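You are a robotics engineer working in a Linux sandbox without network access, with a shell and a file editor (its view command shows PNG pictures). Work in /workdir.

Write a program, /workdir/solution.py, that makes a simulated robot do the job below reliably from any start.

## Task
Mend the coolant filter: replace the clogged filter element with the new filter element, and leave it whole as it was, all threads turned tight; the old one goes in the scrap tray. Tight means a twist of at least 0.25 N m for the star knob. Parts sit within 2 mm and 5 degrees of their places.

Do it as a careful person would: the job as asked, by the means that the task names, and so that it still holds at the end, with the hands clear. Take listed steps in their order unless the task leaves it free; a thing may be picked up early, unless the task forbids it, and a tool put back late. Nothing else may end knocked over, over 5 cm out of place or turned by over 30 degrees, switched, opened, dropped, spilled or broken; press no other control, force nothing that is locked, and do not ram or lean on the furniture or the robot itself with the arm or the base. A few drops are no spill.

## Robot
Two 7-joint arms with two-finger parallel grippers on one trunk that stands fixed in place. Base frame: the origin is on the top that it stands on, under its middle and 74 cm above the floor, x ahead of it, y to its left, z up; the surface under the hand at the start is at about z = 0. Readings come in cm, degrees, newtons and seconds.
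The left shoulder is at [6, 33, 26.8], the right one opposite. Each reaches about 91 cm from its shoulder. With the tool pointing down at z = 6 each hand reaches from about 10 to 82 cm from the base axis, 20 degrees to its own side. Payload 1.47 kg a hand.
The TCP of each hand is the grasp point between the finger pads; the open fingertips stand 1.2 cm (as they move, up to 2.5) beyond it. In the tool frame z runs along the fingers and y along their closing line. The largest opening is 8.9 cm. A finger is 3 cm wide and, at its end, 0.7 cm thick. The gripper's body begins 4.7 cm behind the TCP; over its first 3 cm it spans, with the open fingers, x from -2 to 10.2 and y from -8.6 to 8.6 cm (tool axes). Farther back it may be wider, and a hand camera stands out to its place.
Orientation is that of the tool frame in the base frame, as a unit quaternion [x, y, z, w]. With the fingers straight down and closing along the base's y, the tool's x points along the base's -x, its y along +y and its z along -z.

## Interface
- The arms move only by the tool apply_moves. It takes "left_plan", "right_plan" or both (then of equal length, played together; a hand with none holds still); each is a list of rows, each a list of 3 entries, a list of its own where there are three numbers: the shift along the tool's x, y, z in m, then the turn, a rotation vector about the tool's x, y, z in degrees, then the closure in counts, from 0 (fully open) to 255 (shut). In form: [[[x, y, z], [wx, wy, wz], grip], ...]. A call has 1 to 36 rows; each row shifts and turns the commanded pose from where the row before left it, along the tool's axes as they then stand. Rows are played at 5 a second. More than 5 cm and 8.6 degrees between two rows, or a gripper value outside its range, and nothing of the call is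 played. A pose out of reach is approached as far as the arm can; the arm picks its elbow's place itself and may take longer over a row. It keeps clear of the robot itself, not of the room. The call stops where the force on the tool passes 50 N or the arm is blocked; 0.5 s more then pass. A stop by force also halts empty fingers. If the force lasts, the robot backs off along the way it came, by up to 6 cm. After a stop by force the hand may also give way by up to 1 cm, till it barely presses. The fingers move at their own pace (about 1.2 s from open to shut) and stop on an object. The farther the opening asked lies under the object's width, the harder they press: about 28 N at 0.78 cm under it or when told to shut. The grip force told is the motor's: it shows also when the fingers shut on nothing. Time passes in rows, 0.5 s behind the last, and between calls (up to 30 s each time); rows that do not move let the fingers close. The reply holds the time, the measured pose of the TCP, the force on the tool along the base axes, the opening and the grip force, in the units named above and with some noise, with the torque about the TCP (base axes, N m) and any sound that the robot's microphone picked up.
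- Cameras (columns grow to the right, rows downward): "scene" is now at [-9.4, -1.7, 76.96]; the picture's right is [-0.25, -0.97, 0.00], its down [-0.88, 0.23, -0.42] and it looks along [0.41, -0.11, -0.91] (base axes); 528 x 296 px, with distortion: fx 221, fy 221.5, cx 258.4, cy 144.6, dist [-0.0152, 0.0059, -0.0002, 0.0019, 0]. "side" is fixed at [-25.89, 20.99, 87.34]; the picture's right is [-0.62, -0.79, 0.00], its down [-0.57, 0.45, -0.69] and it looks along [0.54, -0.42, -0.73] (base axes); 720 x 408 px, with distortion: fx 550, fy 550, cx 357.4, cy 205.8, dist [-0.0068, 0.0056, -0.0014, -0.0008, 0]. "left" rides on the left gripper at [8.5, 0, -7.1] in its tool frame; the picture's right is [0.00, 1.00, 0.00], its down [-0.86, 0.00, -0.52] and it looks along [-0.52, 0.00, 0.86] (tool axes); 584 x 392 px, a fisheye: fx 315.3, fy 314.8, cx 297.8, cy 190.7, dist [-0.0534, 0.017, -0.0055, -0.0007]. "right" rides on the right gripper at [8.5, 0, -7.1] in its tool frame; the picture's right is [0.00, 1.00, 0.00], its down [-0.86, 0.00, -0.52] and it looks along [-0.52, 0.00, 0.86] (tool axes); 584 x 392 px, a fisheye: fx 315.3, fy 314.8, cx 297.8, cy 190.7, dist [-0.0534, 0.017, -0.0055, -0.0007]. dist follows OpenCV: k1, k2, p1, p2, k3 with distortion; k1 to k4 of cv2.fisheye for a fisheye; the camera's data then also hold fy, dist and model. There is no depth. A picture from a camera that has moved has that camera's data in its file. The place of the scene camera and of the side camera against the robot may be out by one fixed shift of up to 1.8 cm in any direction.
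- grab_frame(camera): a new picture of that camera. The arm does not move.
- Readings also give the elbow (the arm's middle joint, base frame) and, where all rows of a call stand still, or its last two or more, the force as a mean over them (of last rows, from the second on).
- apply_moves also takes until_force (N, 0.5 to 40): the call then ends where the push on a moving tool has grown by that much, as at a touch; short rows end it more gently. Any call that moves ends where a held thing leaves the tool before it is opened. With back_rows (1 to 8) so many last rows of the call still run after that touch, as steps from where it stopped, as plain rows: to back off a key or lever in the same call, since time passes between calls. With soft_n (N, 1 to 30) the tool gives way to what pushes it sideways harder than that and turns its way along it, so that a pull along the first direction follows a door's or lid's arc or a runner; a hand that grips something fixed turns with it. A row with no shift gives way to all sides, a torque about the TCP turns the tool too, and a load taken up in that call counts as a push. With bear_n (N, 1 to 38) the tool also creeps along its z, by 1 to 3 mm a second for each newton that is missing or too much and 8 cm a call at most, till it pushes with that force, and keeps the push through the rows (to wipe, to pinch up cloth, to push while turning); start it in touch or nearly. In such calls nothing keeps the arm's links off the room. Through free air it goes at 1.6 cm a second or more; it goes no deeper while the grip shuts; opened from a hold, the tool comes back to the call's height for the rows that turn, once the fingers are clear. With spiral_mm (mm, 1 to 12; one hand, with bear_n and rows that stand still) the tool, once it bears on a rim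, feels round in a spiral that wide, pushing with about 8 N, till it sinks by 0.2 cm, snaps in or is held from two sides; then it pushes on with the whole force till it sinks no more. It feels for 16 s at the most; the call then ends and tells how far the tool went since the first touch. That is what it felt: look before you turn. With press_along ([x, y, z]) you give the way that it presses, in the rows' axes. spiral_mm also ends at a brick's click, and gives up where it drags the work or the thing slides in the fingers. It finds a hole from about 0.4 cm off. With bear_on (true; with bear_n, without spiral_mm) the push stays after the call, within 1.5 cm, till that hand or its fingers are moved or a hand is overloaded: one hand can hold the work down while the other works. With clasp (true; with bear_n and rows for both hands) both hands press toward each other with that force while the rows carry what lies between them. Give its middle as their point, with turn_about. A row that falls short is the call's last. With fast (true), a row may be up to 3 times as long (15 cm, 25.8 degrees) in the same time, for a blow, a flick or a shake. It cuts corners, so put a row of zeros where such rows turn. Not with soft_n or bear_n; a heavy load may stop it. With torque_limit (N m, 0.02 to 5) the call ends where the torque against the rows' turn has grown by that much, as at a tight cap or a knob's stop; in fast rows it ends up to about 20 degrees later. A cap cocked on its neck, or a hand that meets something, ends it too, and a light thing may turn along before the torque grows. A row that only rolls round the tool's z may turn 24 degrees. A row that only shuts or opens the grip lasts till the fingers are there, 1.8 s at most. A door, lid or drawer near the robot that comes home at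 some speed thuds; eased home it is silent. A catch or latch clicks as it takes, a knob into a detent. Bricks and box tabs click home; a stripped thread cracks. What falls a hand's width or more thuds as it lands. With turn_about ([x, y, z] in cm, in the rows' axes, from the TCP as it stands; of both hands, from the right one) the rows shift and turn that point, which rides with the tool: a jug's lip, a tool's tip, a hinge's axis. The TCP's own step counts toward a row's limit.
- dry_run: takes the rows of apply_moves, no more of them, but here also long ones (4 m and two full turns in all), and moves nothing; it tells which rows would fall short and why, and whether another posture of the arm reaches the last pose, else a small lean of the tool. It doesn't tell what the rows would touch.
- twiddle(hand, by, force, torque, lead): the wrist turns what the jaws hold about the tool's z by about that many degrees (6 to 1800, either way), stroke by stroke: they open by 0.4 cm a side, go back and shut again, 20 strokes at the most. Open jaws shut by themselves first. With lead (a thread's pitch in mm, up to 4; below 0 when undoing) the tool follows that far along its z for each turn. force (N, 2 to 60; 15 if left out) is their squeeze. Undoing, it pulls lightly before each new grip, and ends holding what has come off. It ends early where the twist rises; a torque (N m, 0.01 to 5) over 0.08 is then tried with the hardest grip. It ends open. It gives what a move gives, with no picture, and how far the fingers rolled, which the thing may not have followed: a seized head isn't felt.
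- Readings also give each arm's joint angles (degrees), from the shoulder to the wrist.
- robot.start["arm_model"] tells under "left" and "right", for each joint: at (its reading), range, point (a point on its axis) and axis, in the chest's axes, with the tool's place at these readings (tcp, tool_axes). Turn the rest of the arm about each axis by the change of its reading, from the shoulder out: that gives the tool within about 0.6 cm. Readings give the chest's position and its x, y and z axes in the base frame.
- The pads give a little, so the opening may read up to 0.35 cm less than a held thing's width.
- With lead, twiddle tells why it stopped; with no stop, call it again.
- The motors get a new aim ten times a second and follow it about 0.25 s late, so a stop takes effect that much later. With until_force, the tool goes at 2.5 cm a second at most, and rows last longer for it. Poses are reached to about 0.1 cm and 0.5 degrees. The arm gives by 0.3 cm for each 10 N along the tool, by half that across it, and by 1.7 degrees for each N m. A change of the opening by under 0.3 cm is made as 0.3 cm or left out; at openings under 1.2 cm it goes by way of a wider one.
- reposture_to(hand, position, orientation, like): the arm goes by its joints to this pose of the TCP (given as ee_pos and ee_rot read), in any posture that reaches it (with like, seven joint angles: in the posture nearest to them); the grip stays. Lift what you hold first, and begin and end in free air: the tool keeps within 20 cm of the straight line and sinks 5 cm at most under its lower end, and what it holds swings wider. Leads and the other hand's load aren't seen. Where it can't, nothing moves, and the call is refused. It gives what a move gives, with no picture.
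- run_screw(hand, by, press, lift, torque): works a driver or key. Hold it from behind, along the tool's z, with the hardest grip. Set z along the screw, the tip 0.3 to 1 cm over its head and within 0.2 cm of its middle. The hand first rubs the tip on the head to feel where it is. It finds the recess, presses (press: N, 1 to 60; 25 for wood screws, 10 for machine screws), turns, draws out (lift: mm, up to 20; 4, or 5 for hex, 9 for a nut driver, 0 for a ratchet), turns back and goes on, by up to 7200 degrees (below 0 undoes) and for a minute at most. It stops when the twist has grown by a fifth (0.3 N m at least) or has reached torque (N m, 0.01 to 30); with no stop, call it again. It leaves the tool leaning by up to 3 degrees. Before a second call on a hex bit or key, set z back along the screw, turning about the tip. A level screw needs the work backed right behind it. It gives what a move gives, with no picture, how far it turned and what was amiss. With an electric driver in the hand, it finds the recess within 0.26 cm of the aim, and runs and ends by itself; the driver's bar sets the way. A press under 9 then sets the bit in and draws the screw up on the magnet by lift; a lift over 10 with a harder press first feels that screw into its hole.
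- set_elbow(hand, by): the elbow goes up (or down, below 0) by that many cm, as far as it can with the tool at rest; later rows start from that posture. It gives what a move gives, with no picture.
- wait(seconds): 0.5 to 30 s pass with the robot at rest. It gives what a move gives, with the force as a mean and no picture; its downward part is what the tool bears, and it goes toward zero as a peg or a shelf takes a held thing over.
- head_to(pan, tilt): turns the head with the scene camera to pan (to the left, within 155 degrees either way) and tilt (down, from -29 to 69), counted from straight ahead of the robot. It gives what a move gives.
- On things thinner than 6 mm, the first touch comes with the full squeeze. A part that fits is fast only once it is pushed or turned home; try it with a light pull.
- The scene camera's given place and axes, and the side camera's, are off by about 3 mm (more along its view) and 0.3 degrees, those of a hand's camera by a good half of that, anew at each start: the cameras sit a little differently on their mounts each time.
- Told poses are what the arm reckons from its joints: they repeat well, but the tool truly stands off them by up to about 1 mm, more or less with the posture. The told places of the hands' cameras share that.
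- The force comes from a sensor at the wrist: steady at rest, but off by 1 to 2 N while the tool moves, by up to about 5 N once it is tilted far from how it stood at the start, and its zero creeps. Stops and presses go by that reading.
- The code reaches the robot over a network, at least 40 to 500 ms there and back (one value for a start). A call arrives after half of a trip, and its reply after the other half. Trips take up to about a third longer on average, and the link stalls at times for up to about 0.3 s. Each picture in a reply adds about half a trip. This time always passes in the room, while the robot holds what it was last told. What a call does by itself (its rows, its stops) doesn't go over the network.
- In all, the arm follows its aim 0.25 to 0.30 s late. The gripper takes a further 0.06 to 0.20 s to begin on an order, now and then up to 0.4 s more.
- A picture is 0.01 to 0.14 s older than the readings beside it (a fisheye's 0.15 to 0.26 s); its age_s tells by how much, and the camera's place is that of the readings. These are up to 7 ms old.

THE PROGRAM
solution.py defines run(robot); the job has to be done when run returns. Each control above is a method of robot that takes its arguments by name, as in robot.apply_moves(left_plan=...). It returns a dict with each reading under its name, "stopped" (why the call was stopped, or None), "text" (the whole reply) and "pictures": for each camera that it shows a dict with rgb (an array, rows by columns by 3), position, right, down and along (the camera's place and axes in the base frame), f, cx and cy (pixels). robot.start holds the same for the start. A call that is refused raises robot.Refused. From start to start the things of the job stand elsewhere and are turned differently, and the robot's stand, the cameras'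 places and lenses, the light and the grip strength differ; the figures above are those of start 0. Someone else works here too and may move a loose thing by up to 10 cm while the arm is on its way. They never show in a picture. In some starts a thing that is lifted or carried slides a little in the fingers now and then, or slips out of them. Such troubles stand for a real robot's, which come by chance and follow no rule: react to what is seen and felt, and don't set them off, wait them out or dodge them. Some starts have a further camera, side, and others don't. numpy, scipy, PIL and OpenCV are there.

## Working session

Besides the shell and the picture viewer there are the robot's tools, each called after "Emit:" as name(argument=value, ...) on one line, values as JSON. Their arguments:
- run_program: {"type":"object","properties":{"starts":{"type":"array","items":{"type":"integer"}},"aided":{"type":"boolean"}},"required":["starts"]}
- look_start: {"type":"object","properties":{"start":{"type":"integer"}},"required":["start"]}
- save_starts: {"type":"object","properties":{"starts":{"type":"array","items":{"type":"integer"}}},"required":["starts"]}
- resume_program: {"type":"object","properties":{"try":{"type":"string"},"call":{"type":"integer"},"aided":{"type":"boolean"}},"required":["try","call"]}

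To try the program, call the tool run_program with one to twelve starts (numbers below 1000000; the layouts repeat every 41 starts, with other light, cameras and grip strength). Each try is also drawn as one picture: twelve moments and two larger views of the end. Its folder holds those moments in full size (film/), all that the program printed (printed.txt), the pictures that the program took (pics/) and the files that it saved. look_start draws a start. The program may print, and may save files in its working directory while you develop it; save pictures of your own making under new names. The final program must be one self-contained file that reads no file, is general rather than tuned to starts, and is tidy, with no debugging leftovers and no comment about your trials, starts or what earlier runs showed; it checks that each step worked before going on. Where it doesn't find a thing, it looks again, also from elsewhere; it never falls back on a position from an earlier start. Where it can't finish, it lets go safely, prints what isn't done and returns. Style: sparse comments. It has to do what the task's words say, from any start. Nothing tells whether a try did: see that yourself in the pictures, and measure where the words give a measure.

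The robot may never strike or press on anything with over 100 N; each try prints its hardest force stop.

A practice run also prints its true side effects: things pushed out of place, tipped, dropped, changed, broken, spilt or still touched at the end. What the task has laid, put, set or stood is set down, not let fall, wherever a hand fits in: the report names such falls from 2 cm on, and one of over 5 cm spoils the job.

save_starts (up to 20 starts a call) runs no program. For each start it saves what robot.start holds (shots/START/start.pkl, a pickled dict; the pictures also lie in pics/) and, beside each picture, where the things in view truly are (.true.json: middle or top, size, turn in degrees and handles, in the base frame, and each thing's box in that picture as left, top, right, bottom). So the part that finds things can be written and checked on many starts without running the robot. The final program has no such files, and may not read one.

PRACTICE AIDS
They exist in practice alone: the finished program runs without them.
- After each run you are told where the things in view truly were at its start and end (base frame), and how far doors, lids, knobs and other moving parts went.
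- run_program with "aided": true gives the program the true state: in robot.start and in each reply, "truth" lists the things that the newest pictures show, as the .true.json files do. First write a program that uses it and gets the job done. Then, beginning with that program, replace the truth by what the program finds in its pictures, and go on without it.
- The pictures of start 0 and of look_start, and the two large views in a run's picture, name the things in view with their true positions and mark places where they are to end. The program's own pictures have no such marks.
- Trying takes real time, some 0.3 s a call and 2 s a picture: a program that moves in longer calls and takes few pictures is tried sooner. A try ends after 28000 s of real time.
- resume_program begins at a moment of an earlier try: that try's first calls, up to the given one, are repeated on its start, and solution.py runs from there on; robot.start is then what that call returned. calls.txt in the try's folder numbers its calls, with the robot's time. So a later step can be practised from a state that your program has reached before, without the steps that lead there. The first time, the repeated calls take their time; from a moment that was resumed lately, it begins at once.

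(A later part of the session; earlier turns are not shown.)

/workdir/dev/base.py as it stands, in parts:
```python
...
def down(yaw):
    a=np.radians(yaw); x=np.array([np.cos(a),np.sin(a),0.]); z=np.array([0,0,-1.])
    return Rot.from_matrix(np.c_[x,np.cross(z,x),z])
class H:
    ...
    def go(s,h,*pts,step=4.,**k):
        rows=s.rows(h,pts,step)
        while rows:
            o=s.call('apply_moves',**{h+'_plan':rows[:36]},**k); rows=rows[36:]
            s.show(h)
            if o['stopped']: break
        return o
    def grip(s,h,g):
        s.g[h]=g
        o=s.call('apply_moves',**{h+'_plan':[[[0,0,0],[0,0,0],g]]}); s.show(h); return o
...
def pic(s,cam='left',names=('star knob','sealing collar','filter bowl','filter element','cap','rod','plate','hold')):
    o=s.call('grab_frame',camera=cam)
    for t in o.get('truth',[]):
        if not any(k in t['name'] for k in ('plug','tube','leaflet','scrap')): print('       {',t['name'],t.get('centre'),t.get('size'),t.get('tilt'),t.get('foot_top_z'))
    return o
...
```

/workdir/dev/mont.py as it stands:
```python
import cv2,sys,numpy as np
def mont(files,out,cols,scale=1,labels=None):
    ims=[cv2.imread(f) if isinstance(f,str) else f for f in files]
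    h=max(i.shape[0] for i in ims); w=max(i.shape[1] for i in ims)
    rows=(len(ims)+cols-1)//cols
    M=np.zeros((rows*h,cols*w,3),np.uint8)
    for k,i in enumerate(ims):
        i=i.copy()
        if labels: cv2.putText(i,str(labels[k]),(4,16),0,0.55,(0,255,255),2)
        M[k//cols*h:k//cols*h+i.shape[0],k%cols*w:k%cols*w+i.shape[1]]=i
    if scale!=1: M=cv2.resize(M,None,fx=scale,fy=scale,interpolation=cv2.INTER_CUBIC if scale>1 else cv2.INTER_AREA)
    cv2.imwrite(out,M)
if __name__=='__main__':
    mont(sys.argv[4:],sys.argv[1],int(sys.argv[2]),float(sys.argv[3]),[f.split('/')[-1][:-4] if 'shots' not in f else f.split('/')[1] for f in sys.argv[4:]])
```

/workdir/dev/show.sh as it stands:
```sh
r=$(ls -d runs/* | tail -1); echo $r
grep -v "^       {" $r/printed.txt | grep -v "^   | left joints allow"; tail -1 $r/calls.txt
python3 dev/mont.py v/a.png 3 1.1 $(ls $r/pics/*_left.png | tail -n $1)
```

```bash
cd /workdir; sh dev/show.sh 9; tail -8 runs/007*/printed.txt
```

```text
runs/007_start1
> apply_   t 246.0 [29.49, -10.43, 15.37] F [-0.3, 0.0, -0.3] Tz 0.01 w 3.99 0.0
> apply_   t 247.4 [29.49, -10.43, 15.38] F [-0.5, -0.1, -0.2] Tz 0.01 w 2.31 28.1
> grab_f {'camera': 'left'} 
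> apply_   t 248.2 [29.52, -10.49, 18.99] F [-0.2, 0.2, -0.9] Tz 0.02 w 2.21 28.1
> grab_f {'camera': 'left'} 
> apply_   t 251.1 [28.04, 5.99, 3.52] F [0.3, 0.4, -0.2] Tz 0.02 w 2.21 27.9
> apply_ {'until_force': 4} stopped in row 1 (left hand): the force on the tool changed by as much t 252.4 [27.92, 5.88, 2.57] F [-0.1, 0.3, 0.0] Tz 0.01 w 2.21 28.0
   | stopped in row 1 (left hand): the force on the tool changed by as much as was asked; the commanded pose now lies on the row's line, as far along as the tool got
> apply_   t 253.5 [27.92, 5.89, 2.56] F [-0.2, 0.2, -0.5] Tz 0.01 w 3.63 0.1
> apply_   t 254.5 [27.98, 6.02, 8.02] F [0.0, 0.4, -0.4] Tz 0.01 w 3.63 0.0
> grab_f {'camera': 'left'} 
> apply_   t 257.6 [29.43, -10.61, 11.51] F [0.2, 0.2, -0.1] Tz 0.01 w 8.88 0.0
> grab_f {'camera': 'left'} 
> apply_   t 259.6 [29.46, -10.56, 11.46] F [-0.2, 0.4, -0.3] Tz 0.02 w 5.78 27.1
> grab_f {'camera': 'left'} 
> apply_   t 263.0 [29.59, -10.46, 25.08] F [-0.3, 0.0, -2.0] Tz 0.01 w 5.78 27.1
> grab_f {'camera': 'left'} 
> apply_   t 265.9 [40.04, 14.06, 9.0] F [-0.4, 0.3, -2.2] Tz 0.01 w 5.78 27.6
> apply_ {'until_force': 4} stopped in row 1 (left hand): the force on the tool changed by as much t 267.2 [39.94, 14.03, 8.06] F [0.0, 0.4, -2.2] Tz 0.01 w 5.78 27.7
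   | stopped in row 1 (left hand): the force on the tool changed by as much as was asked; the commanded pose now lies on the row's line, as far along as the tool got
> apply_   t 268.6 [39.96, 14.02, 8.06] F [0.1, 0.4, -0.2] Tz 0.01 w 8.88 0.0
> apply_   t 269.8 [40.03, 13.97, 18.0] F [0.1, -0.1, -0.5] Tz 0.01 w 8.88 0.0
> grab_f {'camera': 'left'} 
> apply_   t 272.8 [29.5, -10.51, 17.82] F [-0.5, 0.0, -0.4] Tz 0.0 w 8.88 0.1
> grab_f {'camera': 'left'} 
> apply_   t 274.0 [24.55, -1.9, 16.0] F [-0.2, 0.8, -0.1] Tz 0.01 w 8.88 0.1
> grab_f {'camera': 'left'} 
107 274.1 s grab_frame
> apply_   t 274.0 [24.55, -1.9, 16.0] F [-0.2, 0.8, -0.1] Tz 0.01 w 8.88 0.1
> grab_f {'camera': 'left'} 
       { new filter element [15.2, -21.6, 3.2] [4.4, 4.4, 6.4] 0 [0.0, 6.4]
       { element retainer [29.5, -10.5, 11.0] [3.8, 3.8, 2.0] 0 [10.0, 12.0]
       { filter bowl [40.0, 14.1, 4.7] [5.8, 5.8, 9.4] 0 [0.0, 9.4]
       { sealing collar [28.0, 5.8, 0.4] [2.4, 2.4, 0.8] 0 [0.0, 0.8]
       { star knob [36.1, 3.9, 1.3] [3.9, 3.8, 2.5] 0 [0.0, 2.5]
       { clogged filter element [29.5, -10.5, 7.3] [4.4, 4.4, 6.4] 0 [4.1, 10.5]
```

View /workdir/v/a.png

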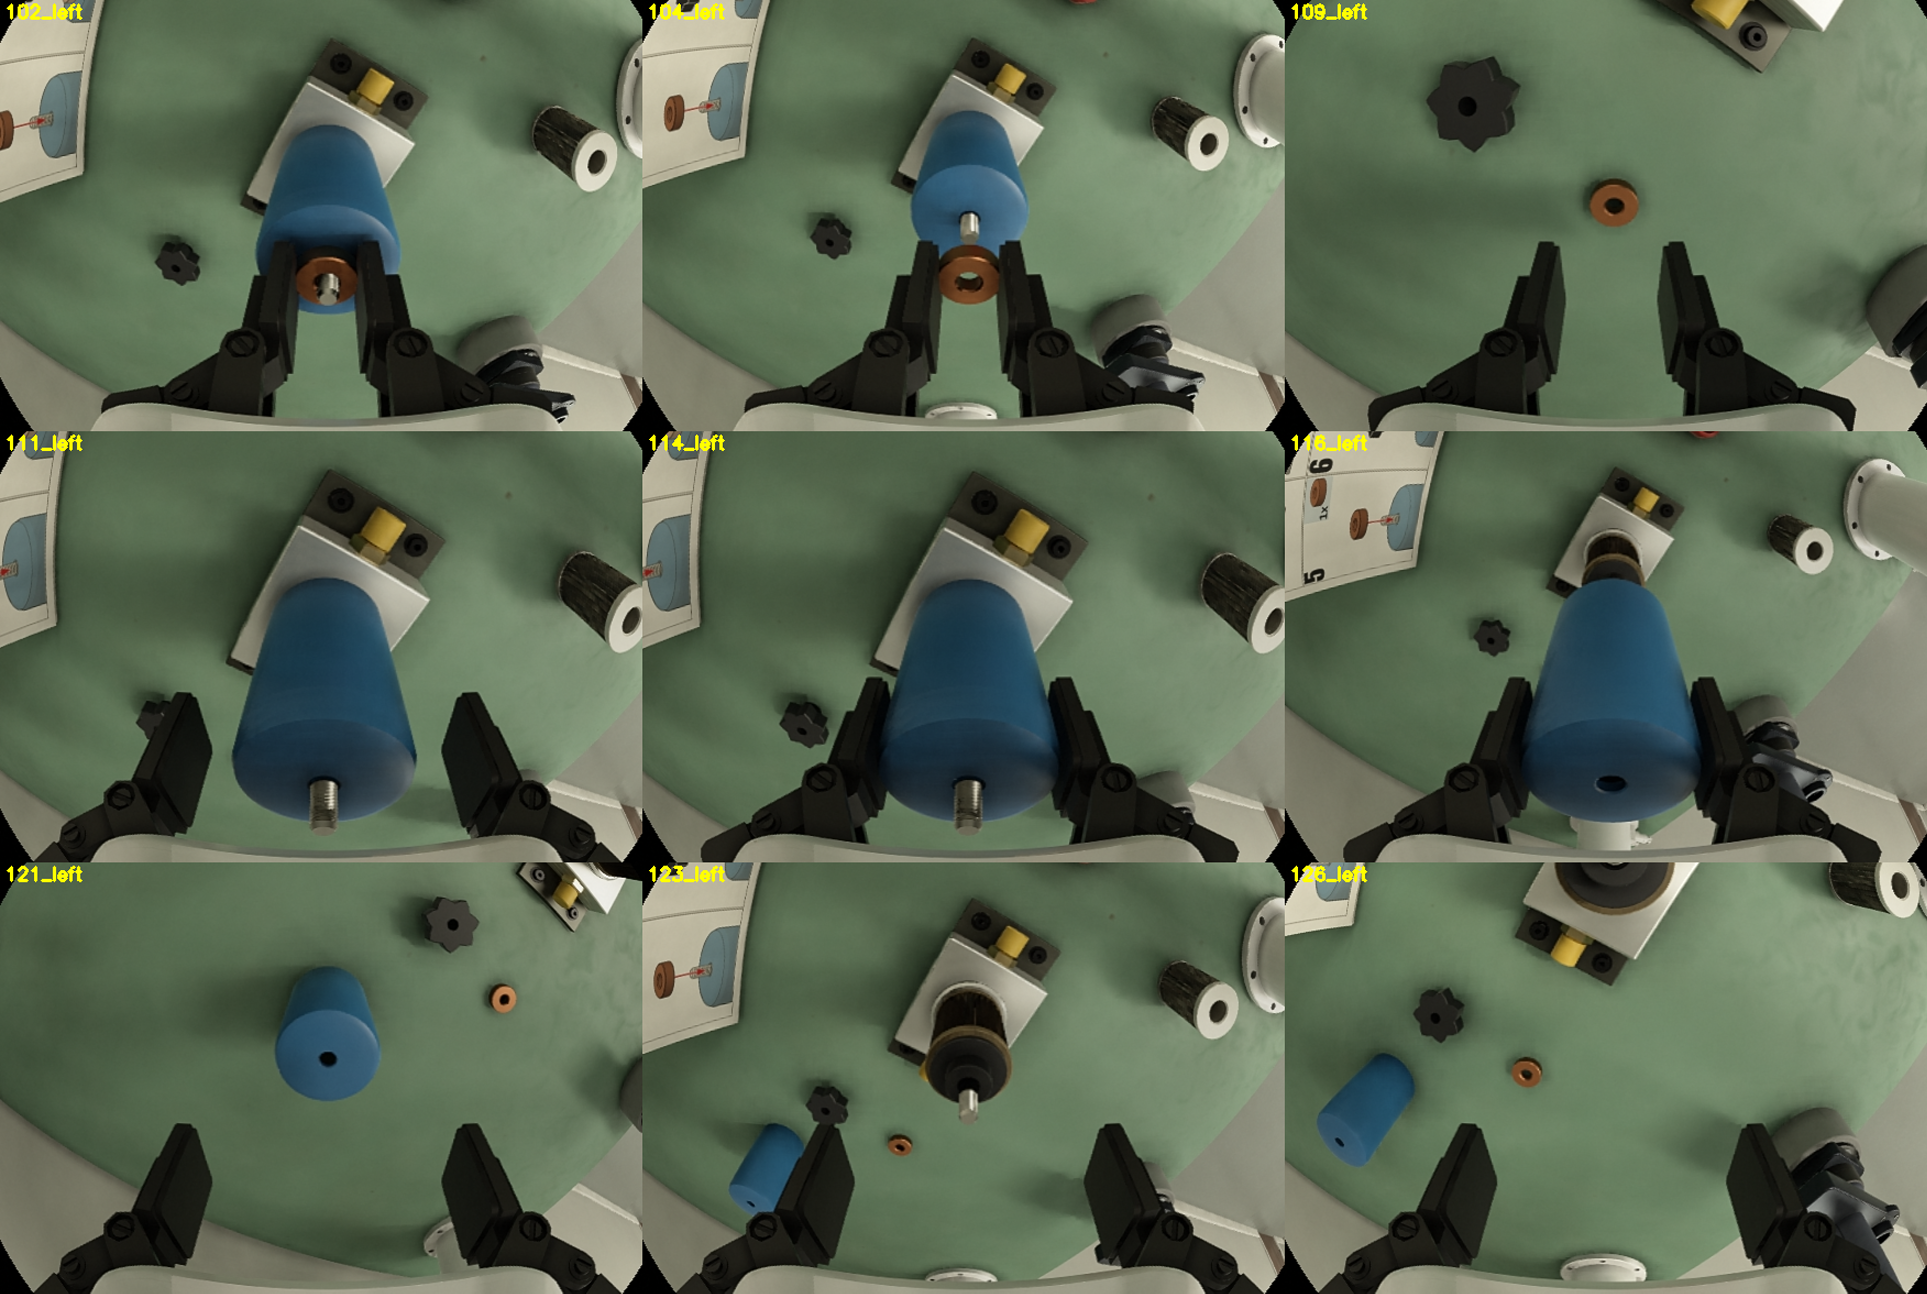

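```bash
cd /workdir; cat > dev/t1.py <<'E'
Z=[0,0,0]
def run(robot):
    h=H(robot); L='left'
    h.g[L]=130
    Y=-60; R=down(Y); x,y=29.5,-10.5
    h.go(L,([x-5,y+8.6,19],R),([x,y,19],R),([x,y,13.5],R))
    h.pic()
    h.grip(L,255)
    h.go(L,([x,y,19],R),step=1)
    h.pic()
    h.go(L,([x,y,22],R),([44,2,22],R),([44,2,4.5],R))
    h.go(L,([44,2,2],R),until_force=4)
    h.grip(L,150)
    h.go(L,([44,2,8],R))
    h.pic()
    h.g[L]=60
    h.go(L,([44,2,22],R),([x,y,22],R),([x,y,18],R))
    h.pic()
    h.go(L,([x,y,10.6],R))
    h.grip(L,255)
    h.pic()
    h.go(L,([x,y,23],R),step=1)
    h.pic()
    h.go(L,([32.8,-31,23],R),([32.8,-31,8],R))
    h.go(L,([32.8,-31,6],R),until_force=4)
    h.grip(L,60)
    h.go(L,([32.8,-31,15],R))
    h.pic()
    h.go(L,([32.8,-31,23],R),([x,y,23],R),([x,y,17],R))
    h.pic()
    h.go(L,([x+3.5,y-6,14],R))
    h.pic()
E
cat dev/base.py dev/t1.py > solution.py
```

```text
(no output)
```

Emit:
resume_program(try="runs/007_start1", call=107, aided=true)

```text
start 1: the program ran to its end; ended at 307 s after 26 calls; force stops 0; side effects: none; picture: runs/008_start1/film.png
truly, at the start (base frame, cm): new filter element middle [15.2, -21.6, 3.2], turned -31.0 degrees; filter bowl middle [29.5, -10.5, 8.1], turned -90.0 degrees; sealing collar middle [29.5, -10.5, 13.2], turned -90.0 degrees; star knob middle [29.5, -10.5, 14.8], turned -90.0 degrees; filter scrap top [32.8, -31.0, 0.4], turned -97.0 degrees; white air tube middle [38.5, -52.3, 0.4]; scrap tray middle [32.8, -31.0, 1.5], turned -97.0 degrees; white plug middle [24.1, -52.5, 0.6], turned -90.0 degrees; red air tube middle [38.5, -57.8, 0.4]; leaflet middle [60.8, -18.1, 13.3], turned -80.0 degrees; red plug middle [24.1, -58.0, 0.6], turned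 -90.0 degrees; white plug middle [52.9, -52.5, 0.6], turned -90.0 degrees; yellow air tube middle [38.5, -63.3, 0.4]
truly, at the end (base frame, cm): new filter element middle [15.2, -21.6, 3.2], turned -31.0 degrees; element retainer middle [44.0, 2.1, 1.0], turned -89.0 degrees; filter bowl middle [40.0, 14.1, 4.7], turned -90.0 degrees; sealing collar middle [28.0, 5.8, 0.4], turned -82.0 degrees; star knob middle [36.1, 3.9, 1.3], turned -34.0 degrees; clogged filter element middle [32.8, -31.0, 3.6], turned -90.0 degrees; filter scrap top [32.8, -31.1, 0.4], turned -96.0 degrees; scrap tray middle [32.8, -31.1, 1.5], turned -96.0 degrees; leaflet middle [60.8, -18.1, 13.3], turned -80.0 degrees; white air tube middle [38.5, -52.3, 0.4]; white plug middle [24.1, -52.5, 0.6], turned -90.0 degrees; yellow plug middle [24.1, -63.5, 0.6], turned -90.0 degrees; white plug middle [52.9, -52.5, 0.6], turned -90.0 degrees; red air tube middle [38.5, -57.8, 0.4]; red plug middle [24.1, -58.0, 0.6], turned -90.0 degrees
3.2] [4.4, 4.4, 6.4] 0 [0.0, 6.4]
       { element retainer [44.0, 2.1, 1.0] [3.8, 3.8, 2.0] 0 [0.0, 2.0]
       { filter bowl [40.0, 14.1, 4.7] [5.8, 5.8, 9.4] 0 [0.0, 9.4]
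       { sealing collar [28.0, 5.8, 0.4] [2.4, 2.4, 0.8] 0 [0.0, 0.8]
       { star knob [36.1, 3.9, 1.3] [3.9, 3.8, 2.5] 0 [0.0, 2.5]
       { clogged filter element [29.5, -10.4, 19.8] [4.4, 4.4, 6.4] 0 [16.6, 23.0]
> apply_   t 298.4 [32.83, -31.04, 7.93] F [0.4, 0.1, -0.5] Tz 0.0 w 4.36 27.2
> apply_ {'until_force': 4} stopped in row 1 (left hand): the force on the tool changed by as much t 299.9 [32.88, -31.12, 6.85] F [0.0, 0.6, 0.4] Tz 0.01 w 4.36 27.5
   | stopped in row 1 (left hand): the force on the tool changed by as much as was asked; the commanded pose now lies on the row's line, as far along as the tool got
> apply_   t 301.3 [32.78, -31.09, 6.84] F [0.1, 0.4, -0.1] Tz 0.01 w 6.77 0.2
> apply_   t 302.6 [32.84, -31.01, 15.11] F [0.4, 0.4, 0.2] Tz 0.0 w 6.77 0.0
> grab_f {'camera': 'left'} 
       { new filter element [15.2, -21.6, 3.2] [4.4, 4.4, 6.4] 0 [0.0, 6.4]
       { element retainer [44.0, 2.1, 1.0] [3.8, 3.8, 2.0] 0 [0.0, 2.0]
       { filter bowl [40.0, 14.1, 4.7] [5.8, 5.8, 9.4] 0 [0.0, 9.4]
       { sealing collar [28.0, 5.8, 0.4] [2.4, 2.4, 0.8] 0 [0.0, 0.8]
       { star knob [36.1, 3.9, 1.3] [3.9, 3.8, 2.5] 0 [0.0, 2.5]
       { clogged filter element [32.8, -31.0, 3.6] [4.4, 4.4, 6.4] 0 [0.4, 6.8]
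> apply_   t 305.9 [29.43, -10.42, 16.88] F [0.1, 0.1, -0.1] Tz 0.01 w 6.77 0.1
> grab_f {'camera': 'left'} 
       { new filter element [15.2, -21.6, 3.2] [4.4, 4.4, 6.4] 0 [0.0, 6.4]
       { element retainer [44.0, 2.1, 1.0] [3.8, 3.8, 2.0] 0 [0.0, 2.0]
       { filter bowl [40.0, 14.1, 4.7] [5.8, 5.8, 9.4] 0 [0.0, 9.4]
       { sealing collar [28.0, 5.8, 0.4] [2.4, 2.4, 0.8] 0 [0.0, 0.8]
       { star knob [36.1, 3.9, 1.3] [3.9, 3.8, 2.5] 0 [0.0, 2.5]
       { clogged filter element [32.8, -31.0, 3.6] [4.4, 4.4, 6.4] 0 [0.4, 6.8]
> apply_   t 307.1 [32.96, -16.51, 13.94] F [0.1, 0.5, -0.2] Tz 0.0 w 6.77 0.1
> grab_f {'camera': 'left'} 
       { new filter element [15.2, -21.6, 3.2] [4.4, 4.4, 6.4] 0 [0.0, 6.4]
       { element retainer [44.0, 2.1, 1.0] [3.8, 3.8, 2.0] 0 [0.0, 2.0]
       { filter bowl [40.0, 14.1, 4.7] [5.8, 5.8, 9.4] 0 [0.0, 9.4]
       { sealing collar [28.0, 5.8, 0.4] [2.4, 2.4, 0.8] 0 [0.0, 0.8]
       { star knob [36.1, 3.9, 1.3] [3.9, 3.8, 2.5] 0 [0.0, 2.5]
       { clogged filter element [32.8, -31.0, 3.6] [4.4, 4.4, 6.4] 0 [0.4, 6.8]
```

```bash
cd /workdir; sh dev/show.sh 9 | grep -v grab_f; grep -E "retainer|clogged" runs/008*/printed.txt | uniq | head -12
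```

```text
runs/008_start1
> apply_   t 275.9 [29.42, -10.65, 13.53] F [0.0, 0.1, 0.0] Tz 0.01 w 4.39 0.0
> apply_   t 277.4 [29.45, -10.54, 13.51] F [0.0, -0.2, -0.3] Tz 0.01 w 2.11 28.1
> apply_   t 279.1 [29.5, -10.5, 19.01] F [-0.1, 0.0, -0.8] Tz 0.01 w 2.11 28.0
> apply_   t 282.0 [43.95, 1.96, 4.56] F [-0.1, -0.1, -0.5] Tz 0.01 w 2.11 28.5
> apply_ {'until_force': 4} stopped in row 1 (left hand): the force on the tool changed by as much t 283.4 [43.97, 2.0, 3.52] F [0.0, 0.2, -0.2] Tz 0.01 w 2.11 28.2
   | stopped in row 1 (left hand): the force on the tool changed by as much as was asked; the commanded pose now lies on the row's line, as far along as the tool got
> apply_   t 284.6 [43.98, 1.99, 3.51] F [-0.2, 0.4, -0.3] Tz 0.01 w 3.6 0.1
> apply_   t 285.7 [44.03, 2.08, 8.03] F [-0.2, 0.5, 0.0] Tz 0.01 w 3.6 0.1
> apply_   t 288.5 [29.48, -10.58, 17.97] F [0.1, -0.1, -0.2] Tz 0.01 w 6.8 0.0
> apply_   t 289.7 [29.5, -10.5, 10.57] F [-0.1, 0.1, -0.2] Tz 0.01 w 6.8 0.2
> apply_   t 291.8 [29.5, -10.51, 10.57] F [-0.1, 0.0, 0.0] Tz 0.01 w 4.36 27.3
> apply_   t 295.1 [29.48, -10.42, 23.11] F [0.0, 0.3, -0.6] Tz 0.0 w 4.36 27.2
> apply_   t 298.4 [32.83, -31.04, 7.93] F [0.4, 0.1, -0.5] Tz 0.0 w 4.36 27.2
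> apply_ {'until_force': 4} stopped in row 1 (left hand): the force on the tool changed by as much t 299.9 [32.88, -31.12, 6.85] F [0.0, 0.6, 0.4] Tz 0.01 w 4.36 27.5
   | stopped in row 1 (left hand): the force on the tool changed by as much as was asked; the commanded pose now lies on the row's line, as far along as the tool got
> apply_   t 301.3 [32.78, -31.09, 6.84] F [0.1, 0.4, -0.1] Tz 0.01 w 6.77 0.2
> apply_   t 302.6 [32.84, -31.01, 15.11] F [0.4, 0.4, 0.2] Tz 0.0 w 6.77 0.0
> apply_   t 305.9 [29.43, -10.42, 16.88] F [0.1, 0.1, -0.1] Tz 0.01 w 6.77 0.1
> apply_   t 307.1 [32.96, -16.51, 13.94] F [0.1, 0.5, -0.2] Tz 0.0 w 6.77 0.1
       { element retainer [29.5, -10.5, 11.0] [3.8, 3.8, 2.0] 0 [10.0, 12.0]
       { clogged filter element [29.5, -10.5, 7.3] [4.4, 4.4, 6.4] 0 [4.1, 10.5]
       { element retainer [29.5, -10.5, 16.5] [3.8, 3.8, 2.0] 0 [15.5, 17.5]
       { clogged filter element [29.5, -10.5, 7.3] [4.4, 4.4, 6.4] 0 [4.1, 10.5]
       { element retainer [44.0, 2.1, 1.0] [3.8, 3.8, 2.0] 0 [0.0, 2.0]
       { clogged filter element [29.5, -10.5, 7.3] [4.4, 4.4, 6.4] 0 [4.1, 10.5]
       { element retainer [44.0, 2.1, 1.0] [3.8, 3.8, 2.0] 0 [0.0, 2.0]
       { clogged filter element [29.5, -10.5, 7.3] [4.4, 4.4, 6.4] 0 [4.1, 10.5]
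       { element retainer [44.0, 2.1, 1.0] [3.8, 3.8, 2.0] 0 [0.0, 2.0]
       { clogged filter element [29.5, -10.5, 7.3] [4.4, 4.4, 6.4] 0 [4.1, 10.5]
       { element retainer [44.0, 2.1, 1.0] [3.8, 3.8, 2.0] 0 [0.0, 2.0]
       { clogged filter element [29.5, -10.4, 19.8] [4.4, 4.4, 6.4] 0 [16.6, 23.0]
```

View /workdir/v/a.png

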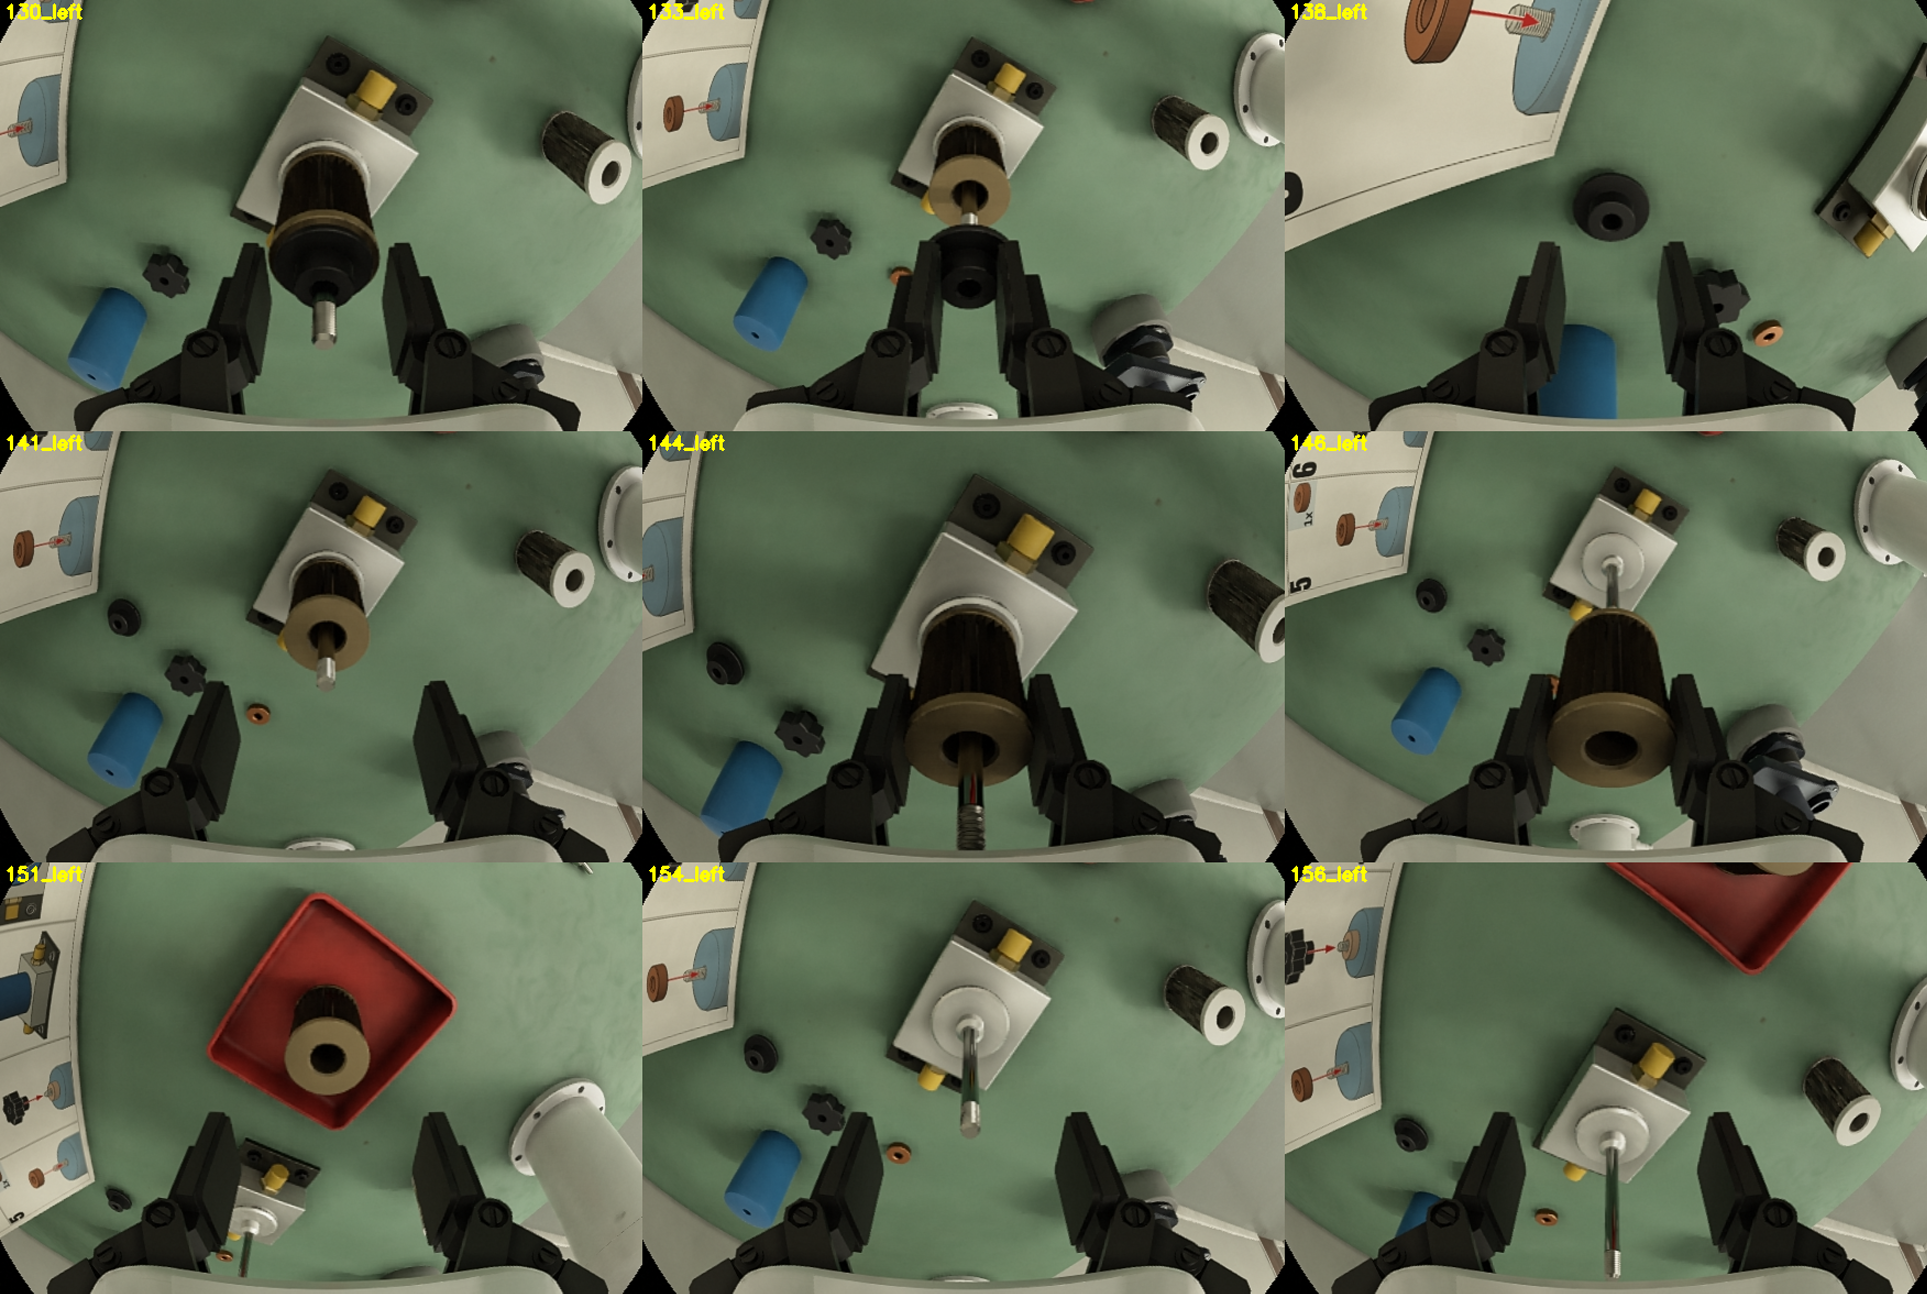

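```bash
cd /workdir; tail -1 runs/008*/calls.txt; cat > dev/t1.py <<'E'
Z=[0,0,0]
def run(robot):
    h=H(robot); L='left'
    h.g[L]=60
    Y=-60; R=down(Y); x,y=29.5,-10.5
    def fine(p,R):
        h.go(L,(p,R)); h.go(L,(p,R))
    def put(ztop,zend,op):
        h.go(L,([x,y,ztop+2],R)); fine([x,y,ztop],R)
        h.pic()
        h.go(L,([x,y,zend-0.3],R),until_force=5,step=0.5)
        h.pic()
        h.grip(L,op)
        h.go(L,([x,y,22],R))
    def get(q,z,op,Q=R,up=24):
        h.g[L]=op
        h.go(L,([*q,22],Q),([*q,z+2],Q)); h.go(L,([*q,z],Q))
        h.grip(L,255)
        h.go(L,([*q,up],Q),([x,y,up],R))
    h.go(L,([x+3.5,y-6,22],R))
    get([15.2,-21.6],6.5,60,down(30))
    put(21.5,10.6,60)
    get([44,2.1],3.5,130)
    put(18.5,13.5,130)
    get([40,14.1],8.1,0,up=25)
    put(23.2,11.5,0)
    get([28,5.8],2.6,140)
    put(17.6,15.4,140)
    get([36.1,3.9],3.0,90)
    h.go(L,([x,y,19],R)); fine([x,y,18],R)
    h.go(L,([x,y,16],R),until_force=5,step=0.3)
    h.pic()
E
cat dev/base.py dev/t1.py > solution.py
```

```text
133 307.2 s grab_frame
```

Emit:
resume_program(try="runs/008_start1", call=133, aided=true)

```text
start 1: the program ran to its end; ended at 387 s after 58 calls; force stops 0; side effects: filter knob is still touched; picture: runs/009_start1/film.png
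truly, at the start (base frame, cm): new filter element middle [15.2, -21.6, 3.2], turned -31.0 degrees; filter bowl middle [29.5, -10.5, 8.1], turned -90.0 degrees; sealing collar middle [29.5, -10.5, 13.2], turned -90.0 degrees; star knob middle [29.5, -10.5, 14.8], turned -90.0 degrees; filter scrap top [32.8, -31.0, 0.4], turned -97.0 degrees; white air tube middle [38.5, -52.3, 0.4]; scrap tray middle [32.8, -31.0, 1.5], turned -97.0 degrees; white plug middle [24.1, -52.5, 0.6], turned -90.0 degrees; red air tube middle [38.5, -57.8, 0.4]; leaflet middle [60.8, -18.1, 13.3], turned -80.0 degrees; red plug middle [24.1, -58.0, 0.6], turned -90.0 degrees; white plug middle [52.9, -52.5, 0.6], turned -90.0 degrees; yellow air tube middle [38.5, -63.3, 0.4]
truly, at the end (base frame, cm): new filter element middle [15.2, -21.6, 3.2], turned -31.0 degrees; element retainer middle [29.5, -10.5, 6.3], turned -77.0 degrees; filter bowl middle [29.5, -10.5, 8.1], turned -90.0 degrees; sealing collar middle [29.5, -10.5, 13.2], turned -82.0 degrees; star knob middle [29.5, -10.5, 15.6], turned -34.0 degrees; clogged filter element middle [32.8, -31.0, 3.6], turned -90.0 degrees; filter scrap top [32.8, -31.1, 0.4], turned -96.0 degrees; scrap tray middle [32.8, -31.1, 1.5], turned -96.0 degrees; leaflet middle [60.8, -18.1, 13.3], turned -80.0 degrees; yellow plug middle [24.1, -63.5, 0.6], turned -90.0 degrees; red plug middle [24.1, -58.0, 0.6], turned -90.0 degrees
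5.4] [2.4, 2.4, 0.8] 0 [15.0, 15.8]
       { star knob [36.1, 3.9, 1.3] [3.9, 3.8, 2.5] 0 [0.0, 2.5]
       { clogged filter element [32.8, -31.0, 3.6] [4.4, 4.4, 6.4] 0 [0.4, 6.8]
> apply_ {'until_force': 5} stopped in row 5 (left hand): the force on the tool changed by as much t 373.1 [29.47, -10.54, 15.4] F [0.5, 0.3, 0.5] Tz 0.01 w 2.21 28.1
   | stopped in row 5 (left hand): the force on the tool changed by as much as was asked; the commanded pose now lies on the row's line, as far along as the tool got
> grab_f {'camera': 'left'} 
       { new filter element [15.2, -21.6, 3.2] [4.4, 4.4, 6.4] 0 [0.0, 6.4]
       { element retainer [29.5, -10.5, 6.3] [3.8, 3.8, 2.0] 1 [5.3, 7.3]
       { filter bowl [29.5, -10.5, 8.1] [5.8, 5.8, 9.4] 0 [3.4, 12.8]
       { sealing collar [29.5, -10.5, 13.2] [2.4, 2.4, 0.8] 0 [12.8, 13.6]
       { star knob [36.1, 3.9, 1.3] [3.9, 3.8, 2.5] 0 [0.0, 2.5]
       { clogged filter element [32.8, -31.0, 3.6] [4.4, 4.4, 6.4] 0 [0.4, 6.8]
> apply_   t 374.4 [29.46, -10.54, 15.39] F [0.3, 0.4, -0.1] Tz 0.01 w 4.03 0.0
> apply_   t 375.3 [29.56, -10.44, 22.08] F [0.2, 0.4, -0.2] Tz 0.01 w 4.03 0.0
> apply_   t 377.7 [36.12, 3.96, 5.08] F [0.6, 0.0, 0.3] Tz 0.01 w 5.78 0.2
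> apply_   t 378.5 [36.04, 3.87, 2.92] F [0.1, 0.1, 0.5] Tz 0.01 w 5.78 0.1
> apply_   t 379.9 [36.04, 3.88, 2.93] F [0.1, 0.1, 0.8] Tz 0.02 w 3.8 28.2
> apply_   t 382.6 [29.5, -10.59, 23.99] F [-0.2, 0.2, -0.7] Tz 0.01 w 3.8 28.3
> apply_   t 383.6 [29.59, -10.43, 19.08] F [0.1, 0.3, -0.1] Tz 0.02 w 3.8 27.5
> apply_   t 384.4 [29.4, -10.57, 17.99] F [0.3, 0.6, -0.4] Tz 0.02 w 3.8 27.5
> apply_   t 385.2 [29.51, -10.49, 17.91] F [0.3, 0.7, -0.4] Tz 0.01 w 3.8 27.6
> apply_ {'until_force': 5} stopped in row 5 (left hand): the force on the tool changed by as much t 386.7 [29.45, -10.47, 17.26] F [-0.2, -0.2, 0.5] Tz -0.01 w 3.8 27.5
   | stopped in row 5 (left hand): the force on the tool changed by as much as was asked; the commanded pose now lies on the row's line, as far along as the tool got
> grab_f {'camera': 'left'} 
       { new filter element [15.2, -21.6, 3.2] [4.4, 4.4, 6.4] 0 [0.0, 6.4]
       { element retainer [29.5, -10.5, 6.3] [3.8, 3.8, 2.0] 1 [5.3, 7.3]
       { filter bowl [29.5, -10.5, 8.1] [5.8, 5.8, 9.4] 0 [3.4, 12.8]
       { sealing collar [29.5, -10.5, 13.2] [2.4, 2.4, 0.8] 0 [12.8, 13.6]
       { star knob [29.5, -10.5, 15.6] [3.9, 3.8, 2.5] 0 [14.3, 16.9]
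       { clogged filter element [32.8, -31.0, 3.6] [4.4, 4.4, 6.4] 0 [0.4, 6.8]
```

```bash
cd /workdir; sh dev/show.sh 9 | grep -v -E "grab_f|^   . stopped"; tail -7 runs/009*/printed.txt
```

```text
runs/009_start1
> apply_   t 308.4 [33.03, -16.49, 22.03] F [-0.1, 0.2, 0.0] Tz 0.0 w 6.77 0.0
> apply_   t 311.2 [18.31, -20.77, 21.94] F [0.2, 0.0, 0.1] Tz 0.0 w 6.77 0.0
   | left hand out of reach, approached as far as the arm can: row 11 (row 11: the arm would meet the other arm; short by 1.6 cm and 8.0 degrees)
> apply_   t 312.0 [18.33, -20.76, 21.81] F [0.3, 0.2, 0.0] Tz 0.01 w 6.77 0.2
   | left hand out of reach, approached as far as the arm can: row 1 (row 1: the arm would meet the other arm; short by 3.8 cm and 4.0 degrees)
> apply_   t 313.8 [18.34, -20.76, 21.8] F [0.3, 0.3, 0.1] Tz 0.01 w 0.0 22.7
> apply_   t 314.5 [18.34, -20.76, 21.8] F [0.3, 0.3, 0.2] Tz 0.0 w 0.0 22.8
   | left hand out of reach, approached as far as the arm can: row 1 (row 1: the arm would meet the other arm; short by 2.0 cm and 8.0 degrees)
> apply_   t 317.1 [29.54, -10.47, 23.47] F [0.4, 1.0, 0.0] Tz 0.01 w 0.0 22.4
> apply_   t 317.9 [29.51, -10.52, 21.51] F [0.0, 0.5, 0.2] Tz 0.01 w 0.0 22.9
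> apply_   t 318.6 [29.49, -10.5, 21.48] F [0.0, 0.3, 0.1] Tz 0.01 w 0.0 22.8
> apply_ {'until_force': 5} stopped in row 12 (left hand): the force on the tool changed by as muc t 321.6 [29.52, -10.59, 16.8] F [0.4, -0.2, 0.7] Tz 0.02 w 0.0 22.9
> apply_   t 323.5 [29.52, -10.54, 16.81] F [0.1, 0.1, -0.5] Tz 0.01 w 6.83 0.1
> apply_   t 324.5 [29.48, -10.39, 22.0] F [0.3, 0.2, -0.5] Tz 0.01 w 6.83 0.1
> apply_   t 327.2 [43.91, 2.04, 5.47] F [0.1, 0.1, 0.0] Tz 0.01 w 4.32 0.0
> apply_   t 328.0 [44.12, 2.11, 3.46] F [0.2, 0.4, -0.1] Tz 0.01 w 4.32 0.2
> apply_   t 329.5 [44.06, 2.04, 3.46] F [0.2, 0.1, 0.2] Tz 0.01 w 2.11 28.2
> apply_   t 332.3 [29.43, -10.41, 24.06] F [0.2, -0.1, -0.1] Tz 0.02 w 2.11 28.2
> apply_   t 333.1 [29.51, -10.44, 20.51] F [0.1, 0.1, -0.3] Tz 0.01 w 2.11 28.0
> apply_   t 333.9 [29.53, -10.51, 18.44] F [0.2, 0.2, -0.1] Tz 0.01 w 2.11 28.3
> apply_   t 334.7 [29.53, -10.49, 18.56] F [0.3, 0.5, -0.2] Tz 0.01 w 2.11 27.8
> apply_ {'until_force': 5}  t 337.5 [29.47, -10.51, 13.13] F [0.5, 0.5, -0.2] Tz 0.01 w 2.11 27.9
> apply_   t 338.8 [29.47, -10.51, 13.13] F [0.4, 0.4, -0.2] Tz 0.01 w 4.32 0.0
> apply_   t 340.0 [29.53, -10.52, 22.06] F [0.4, 0.2, -0.5] Tz 0.01 w 4.32 0.1
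> apply_   t 342.7 [40.01, 14.16, 10.1] F [0.2, 0.5, -0.2] Tz 0.01 w 8.88 0.1
> apply_   t 343.5 [39.99, 14.14, 8.13] F [-0.2, 0.6, -0.1] Tz 0.01 w 8.88 0.0
> apply_   t 345.6 [40.01, 14.13, 8.12] F [0.3, 0.3, -0.3] Tz 0.01 w 5.78 27.5
> apply_   t 349.3 [29.51, -10.56, 24.99] F [0.3, 0.0, -1.5] Tz 0.01 w 5.78 27.5
> apply_   t 350.9 [29.42, -10.55, 25.19] F [0.4, 0.0, -1.5] Tz 0.01 w 5.78 28.0
> apply_   t 351.9 [29.49, -10.48, 23.12] F [0.2, 0.6, -1.6] Tz 0.01 w 5.78 27.6
> apply_   t 352.7 [29.49, -10.49, 23.16] F [0.1, 0.5, -1.6] Tz 0.01 w 5.78 27.9
> apply_ {'until_force': 5} stopped in row 24 (left hand): the force on the tool changed by as muc t 358.4 [29.48, -10.51, 11.51] F [-0.2, 0.8, 0.1] Tz 0.02 w 5.78 27.7
> apply_   t 359.9 [29.59, -10.54, 11.52] F [0.3, 0.5, 0.0] Tz 0.01 w 8.88 0.0
> apply_   t 361.1 [29.42, -10.47, 21.98] F [0.0, 0.4, 0.4] Tz 0.01 w 8.88 0.0
> apply_   t 363.6 [28.03, 5.82, 4.62] F [0.0, 0.3, 0.1] Tz 0.01 w 4.03 0.1
> apply_   t 364.4 [28.01, 5.77, 2.64] F [0.3, 0.6, 0.2] Tz 0.01 w 4.03 0.0
> apply_   t 365.8 [27.99, 5.79, 2.63] F [0.3, 0.7, 0.1] Tz 0.01 w 2.21 28.4
> apply_   t 368.7 [29.55, -10.47, 23.96] F [0.4, 0.6, -0.3] Tz 0.01 w 2.21 28.5
> apply_   t 369.7 [29.5, -10.51, 19.65] F [0.4, 0.6, -0.2] Tz 0.02 w 2.21 28.2
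> apply_   t 370.5 [29.58, -10.5, 17.61] F [0.2, 0.3, -0.3] Tz 0.01 w 2.21 27.8
> apply_   t 371.2 [29.45, -10.44, 17.59] F [0.1, 0.1, -0.6] Tz 0.01 w 2.21 28.2
> apply_ {'until_force': 5} stopped in row 5 (left hand): the force on the tool changed by as much t 373.1 [29.47, -10.54, 15.4] F [0.5, 0.3, 0.5] Tz 0.01 w 2.21 28.1
> apply_   t 374.4 [29.46, -10.54, 15.39] F [0.3, 0.4, -0.1] Tz 0.01 w 4.03 0.0
> apply_   t 375.3 [29.56, -10.44, 22.08] F [0.2, 0.4, -0.2] Tz 0.01 w 4.03 0.0
> apply_   t 377.7 [36.12, 3.96, 5.08] F [0.6, 0.0, 0.3] Tz 0.01 w 5.78 0.2
> apply_   t 378.5 [36.04, 3.87, 2.92] F [0.1, 0.1, 0.5] Tz 0.01 w 5.78 0.1
> apply_   t 379.9 [36.04, 3.88, 2.93] F [0.1, 0.1, 0.8] Tz 0.02 w 3.8 28.2
> apply_   t 382.6 [29.5, -10.59, 23.99] F [-0.2, 0.2, -0.7] Tz 0.01 w 3.8 28.3
> apply_   t 383.6 [29.59, -10.43, 19.08] F [0.1, 0.3, -0.1] Tz 0.02 w 3.8 27.5
> apply_   t 384.4 [29.4, -10.57, 17.99] F [0.3, 0.6, -0.4] Tz 0.02 w 3.8 27.5
> apply_   t 385.2 [29.51, -10.49, 17.91] F [0.3, 0.7, -0.4] Tz 0.01 w 3.8 27.6
> apply_ {'until_force': 5} stopped in row 5 (left hand): the force on the tool changed by as much t 386.7 [29.45, -10.47, 17.26] F [-0.2, -0.2, 0.5] Tz -0.01 w 3.8 27.5
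> grab_f {'camera': 'left'} 
       { new filter element [15.2, -21.6, 3.2] [4.4, 4.4, 6.4] 0 [0.0, 6.4]
       { element retainer [29.5, -10.5, 6.3] [3.8, 3.8, 2.0] 1 [5.3, 7.3]
       { filter bowl [29.5, -10.5, 8.1] [5.8, 5.8, 9.4] 0 [3.4, 12.8]
       { sealing collar [29.5, -10.5, 13.2] [2.4, 2.4, 0.8] 0 [12.8, 13.6]
       { star knob [29.5, -10.5, 15.6] [3.9, 3.8, 2.5] 0 [14.3, 16.9]
       { clogged filter element [32.8, -31.0, 3.6] [4.4, 4.4, 6.4] 0 [0.4, 6.8]
```

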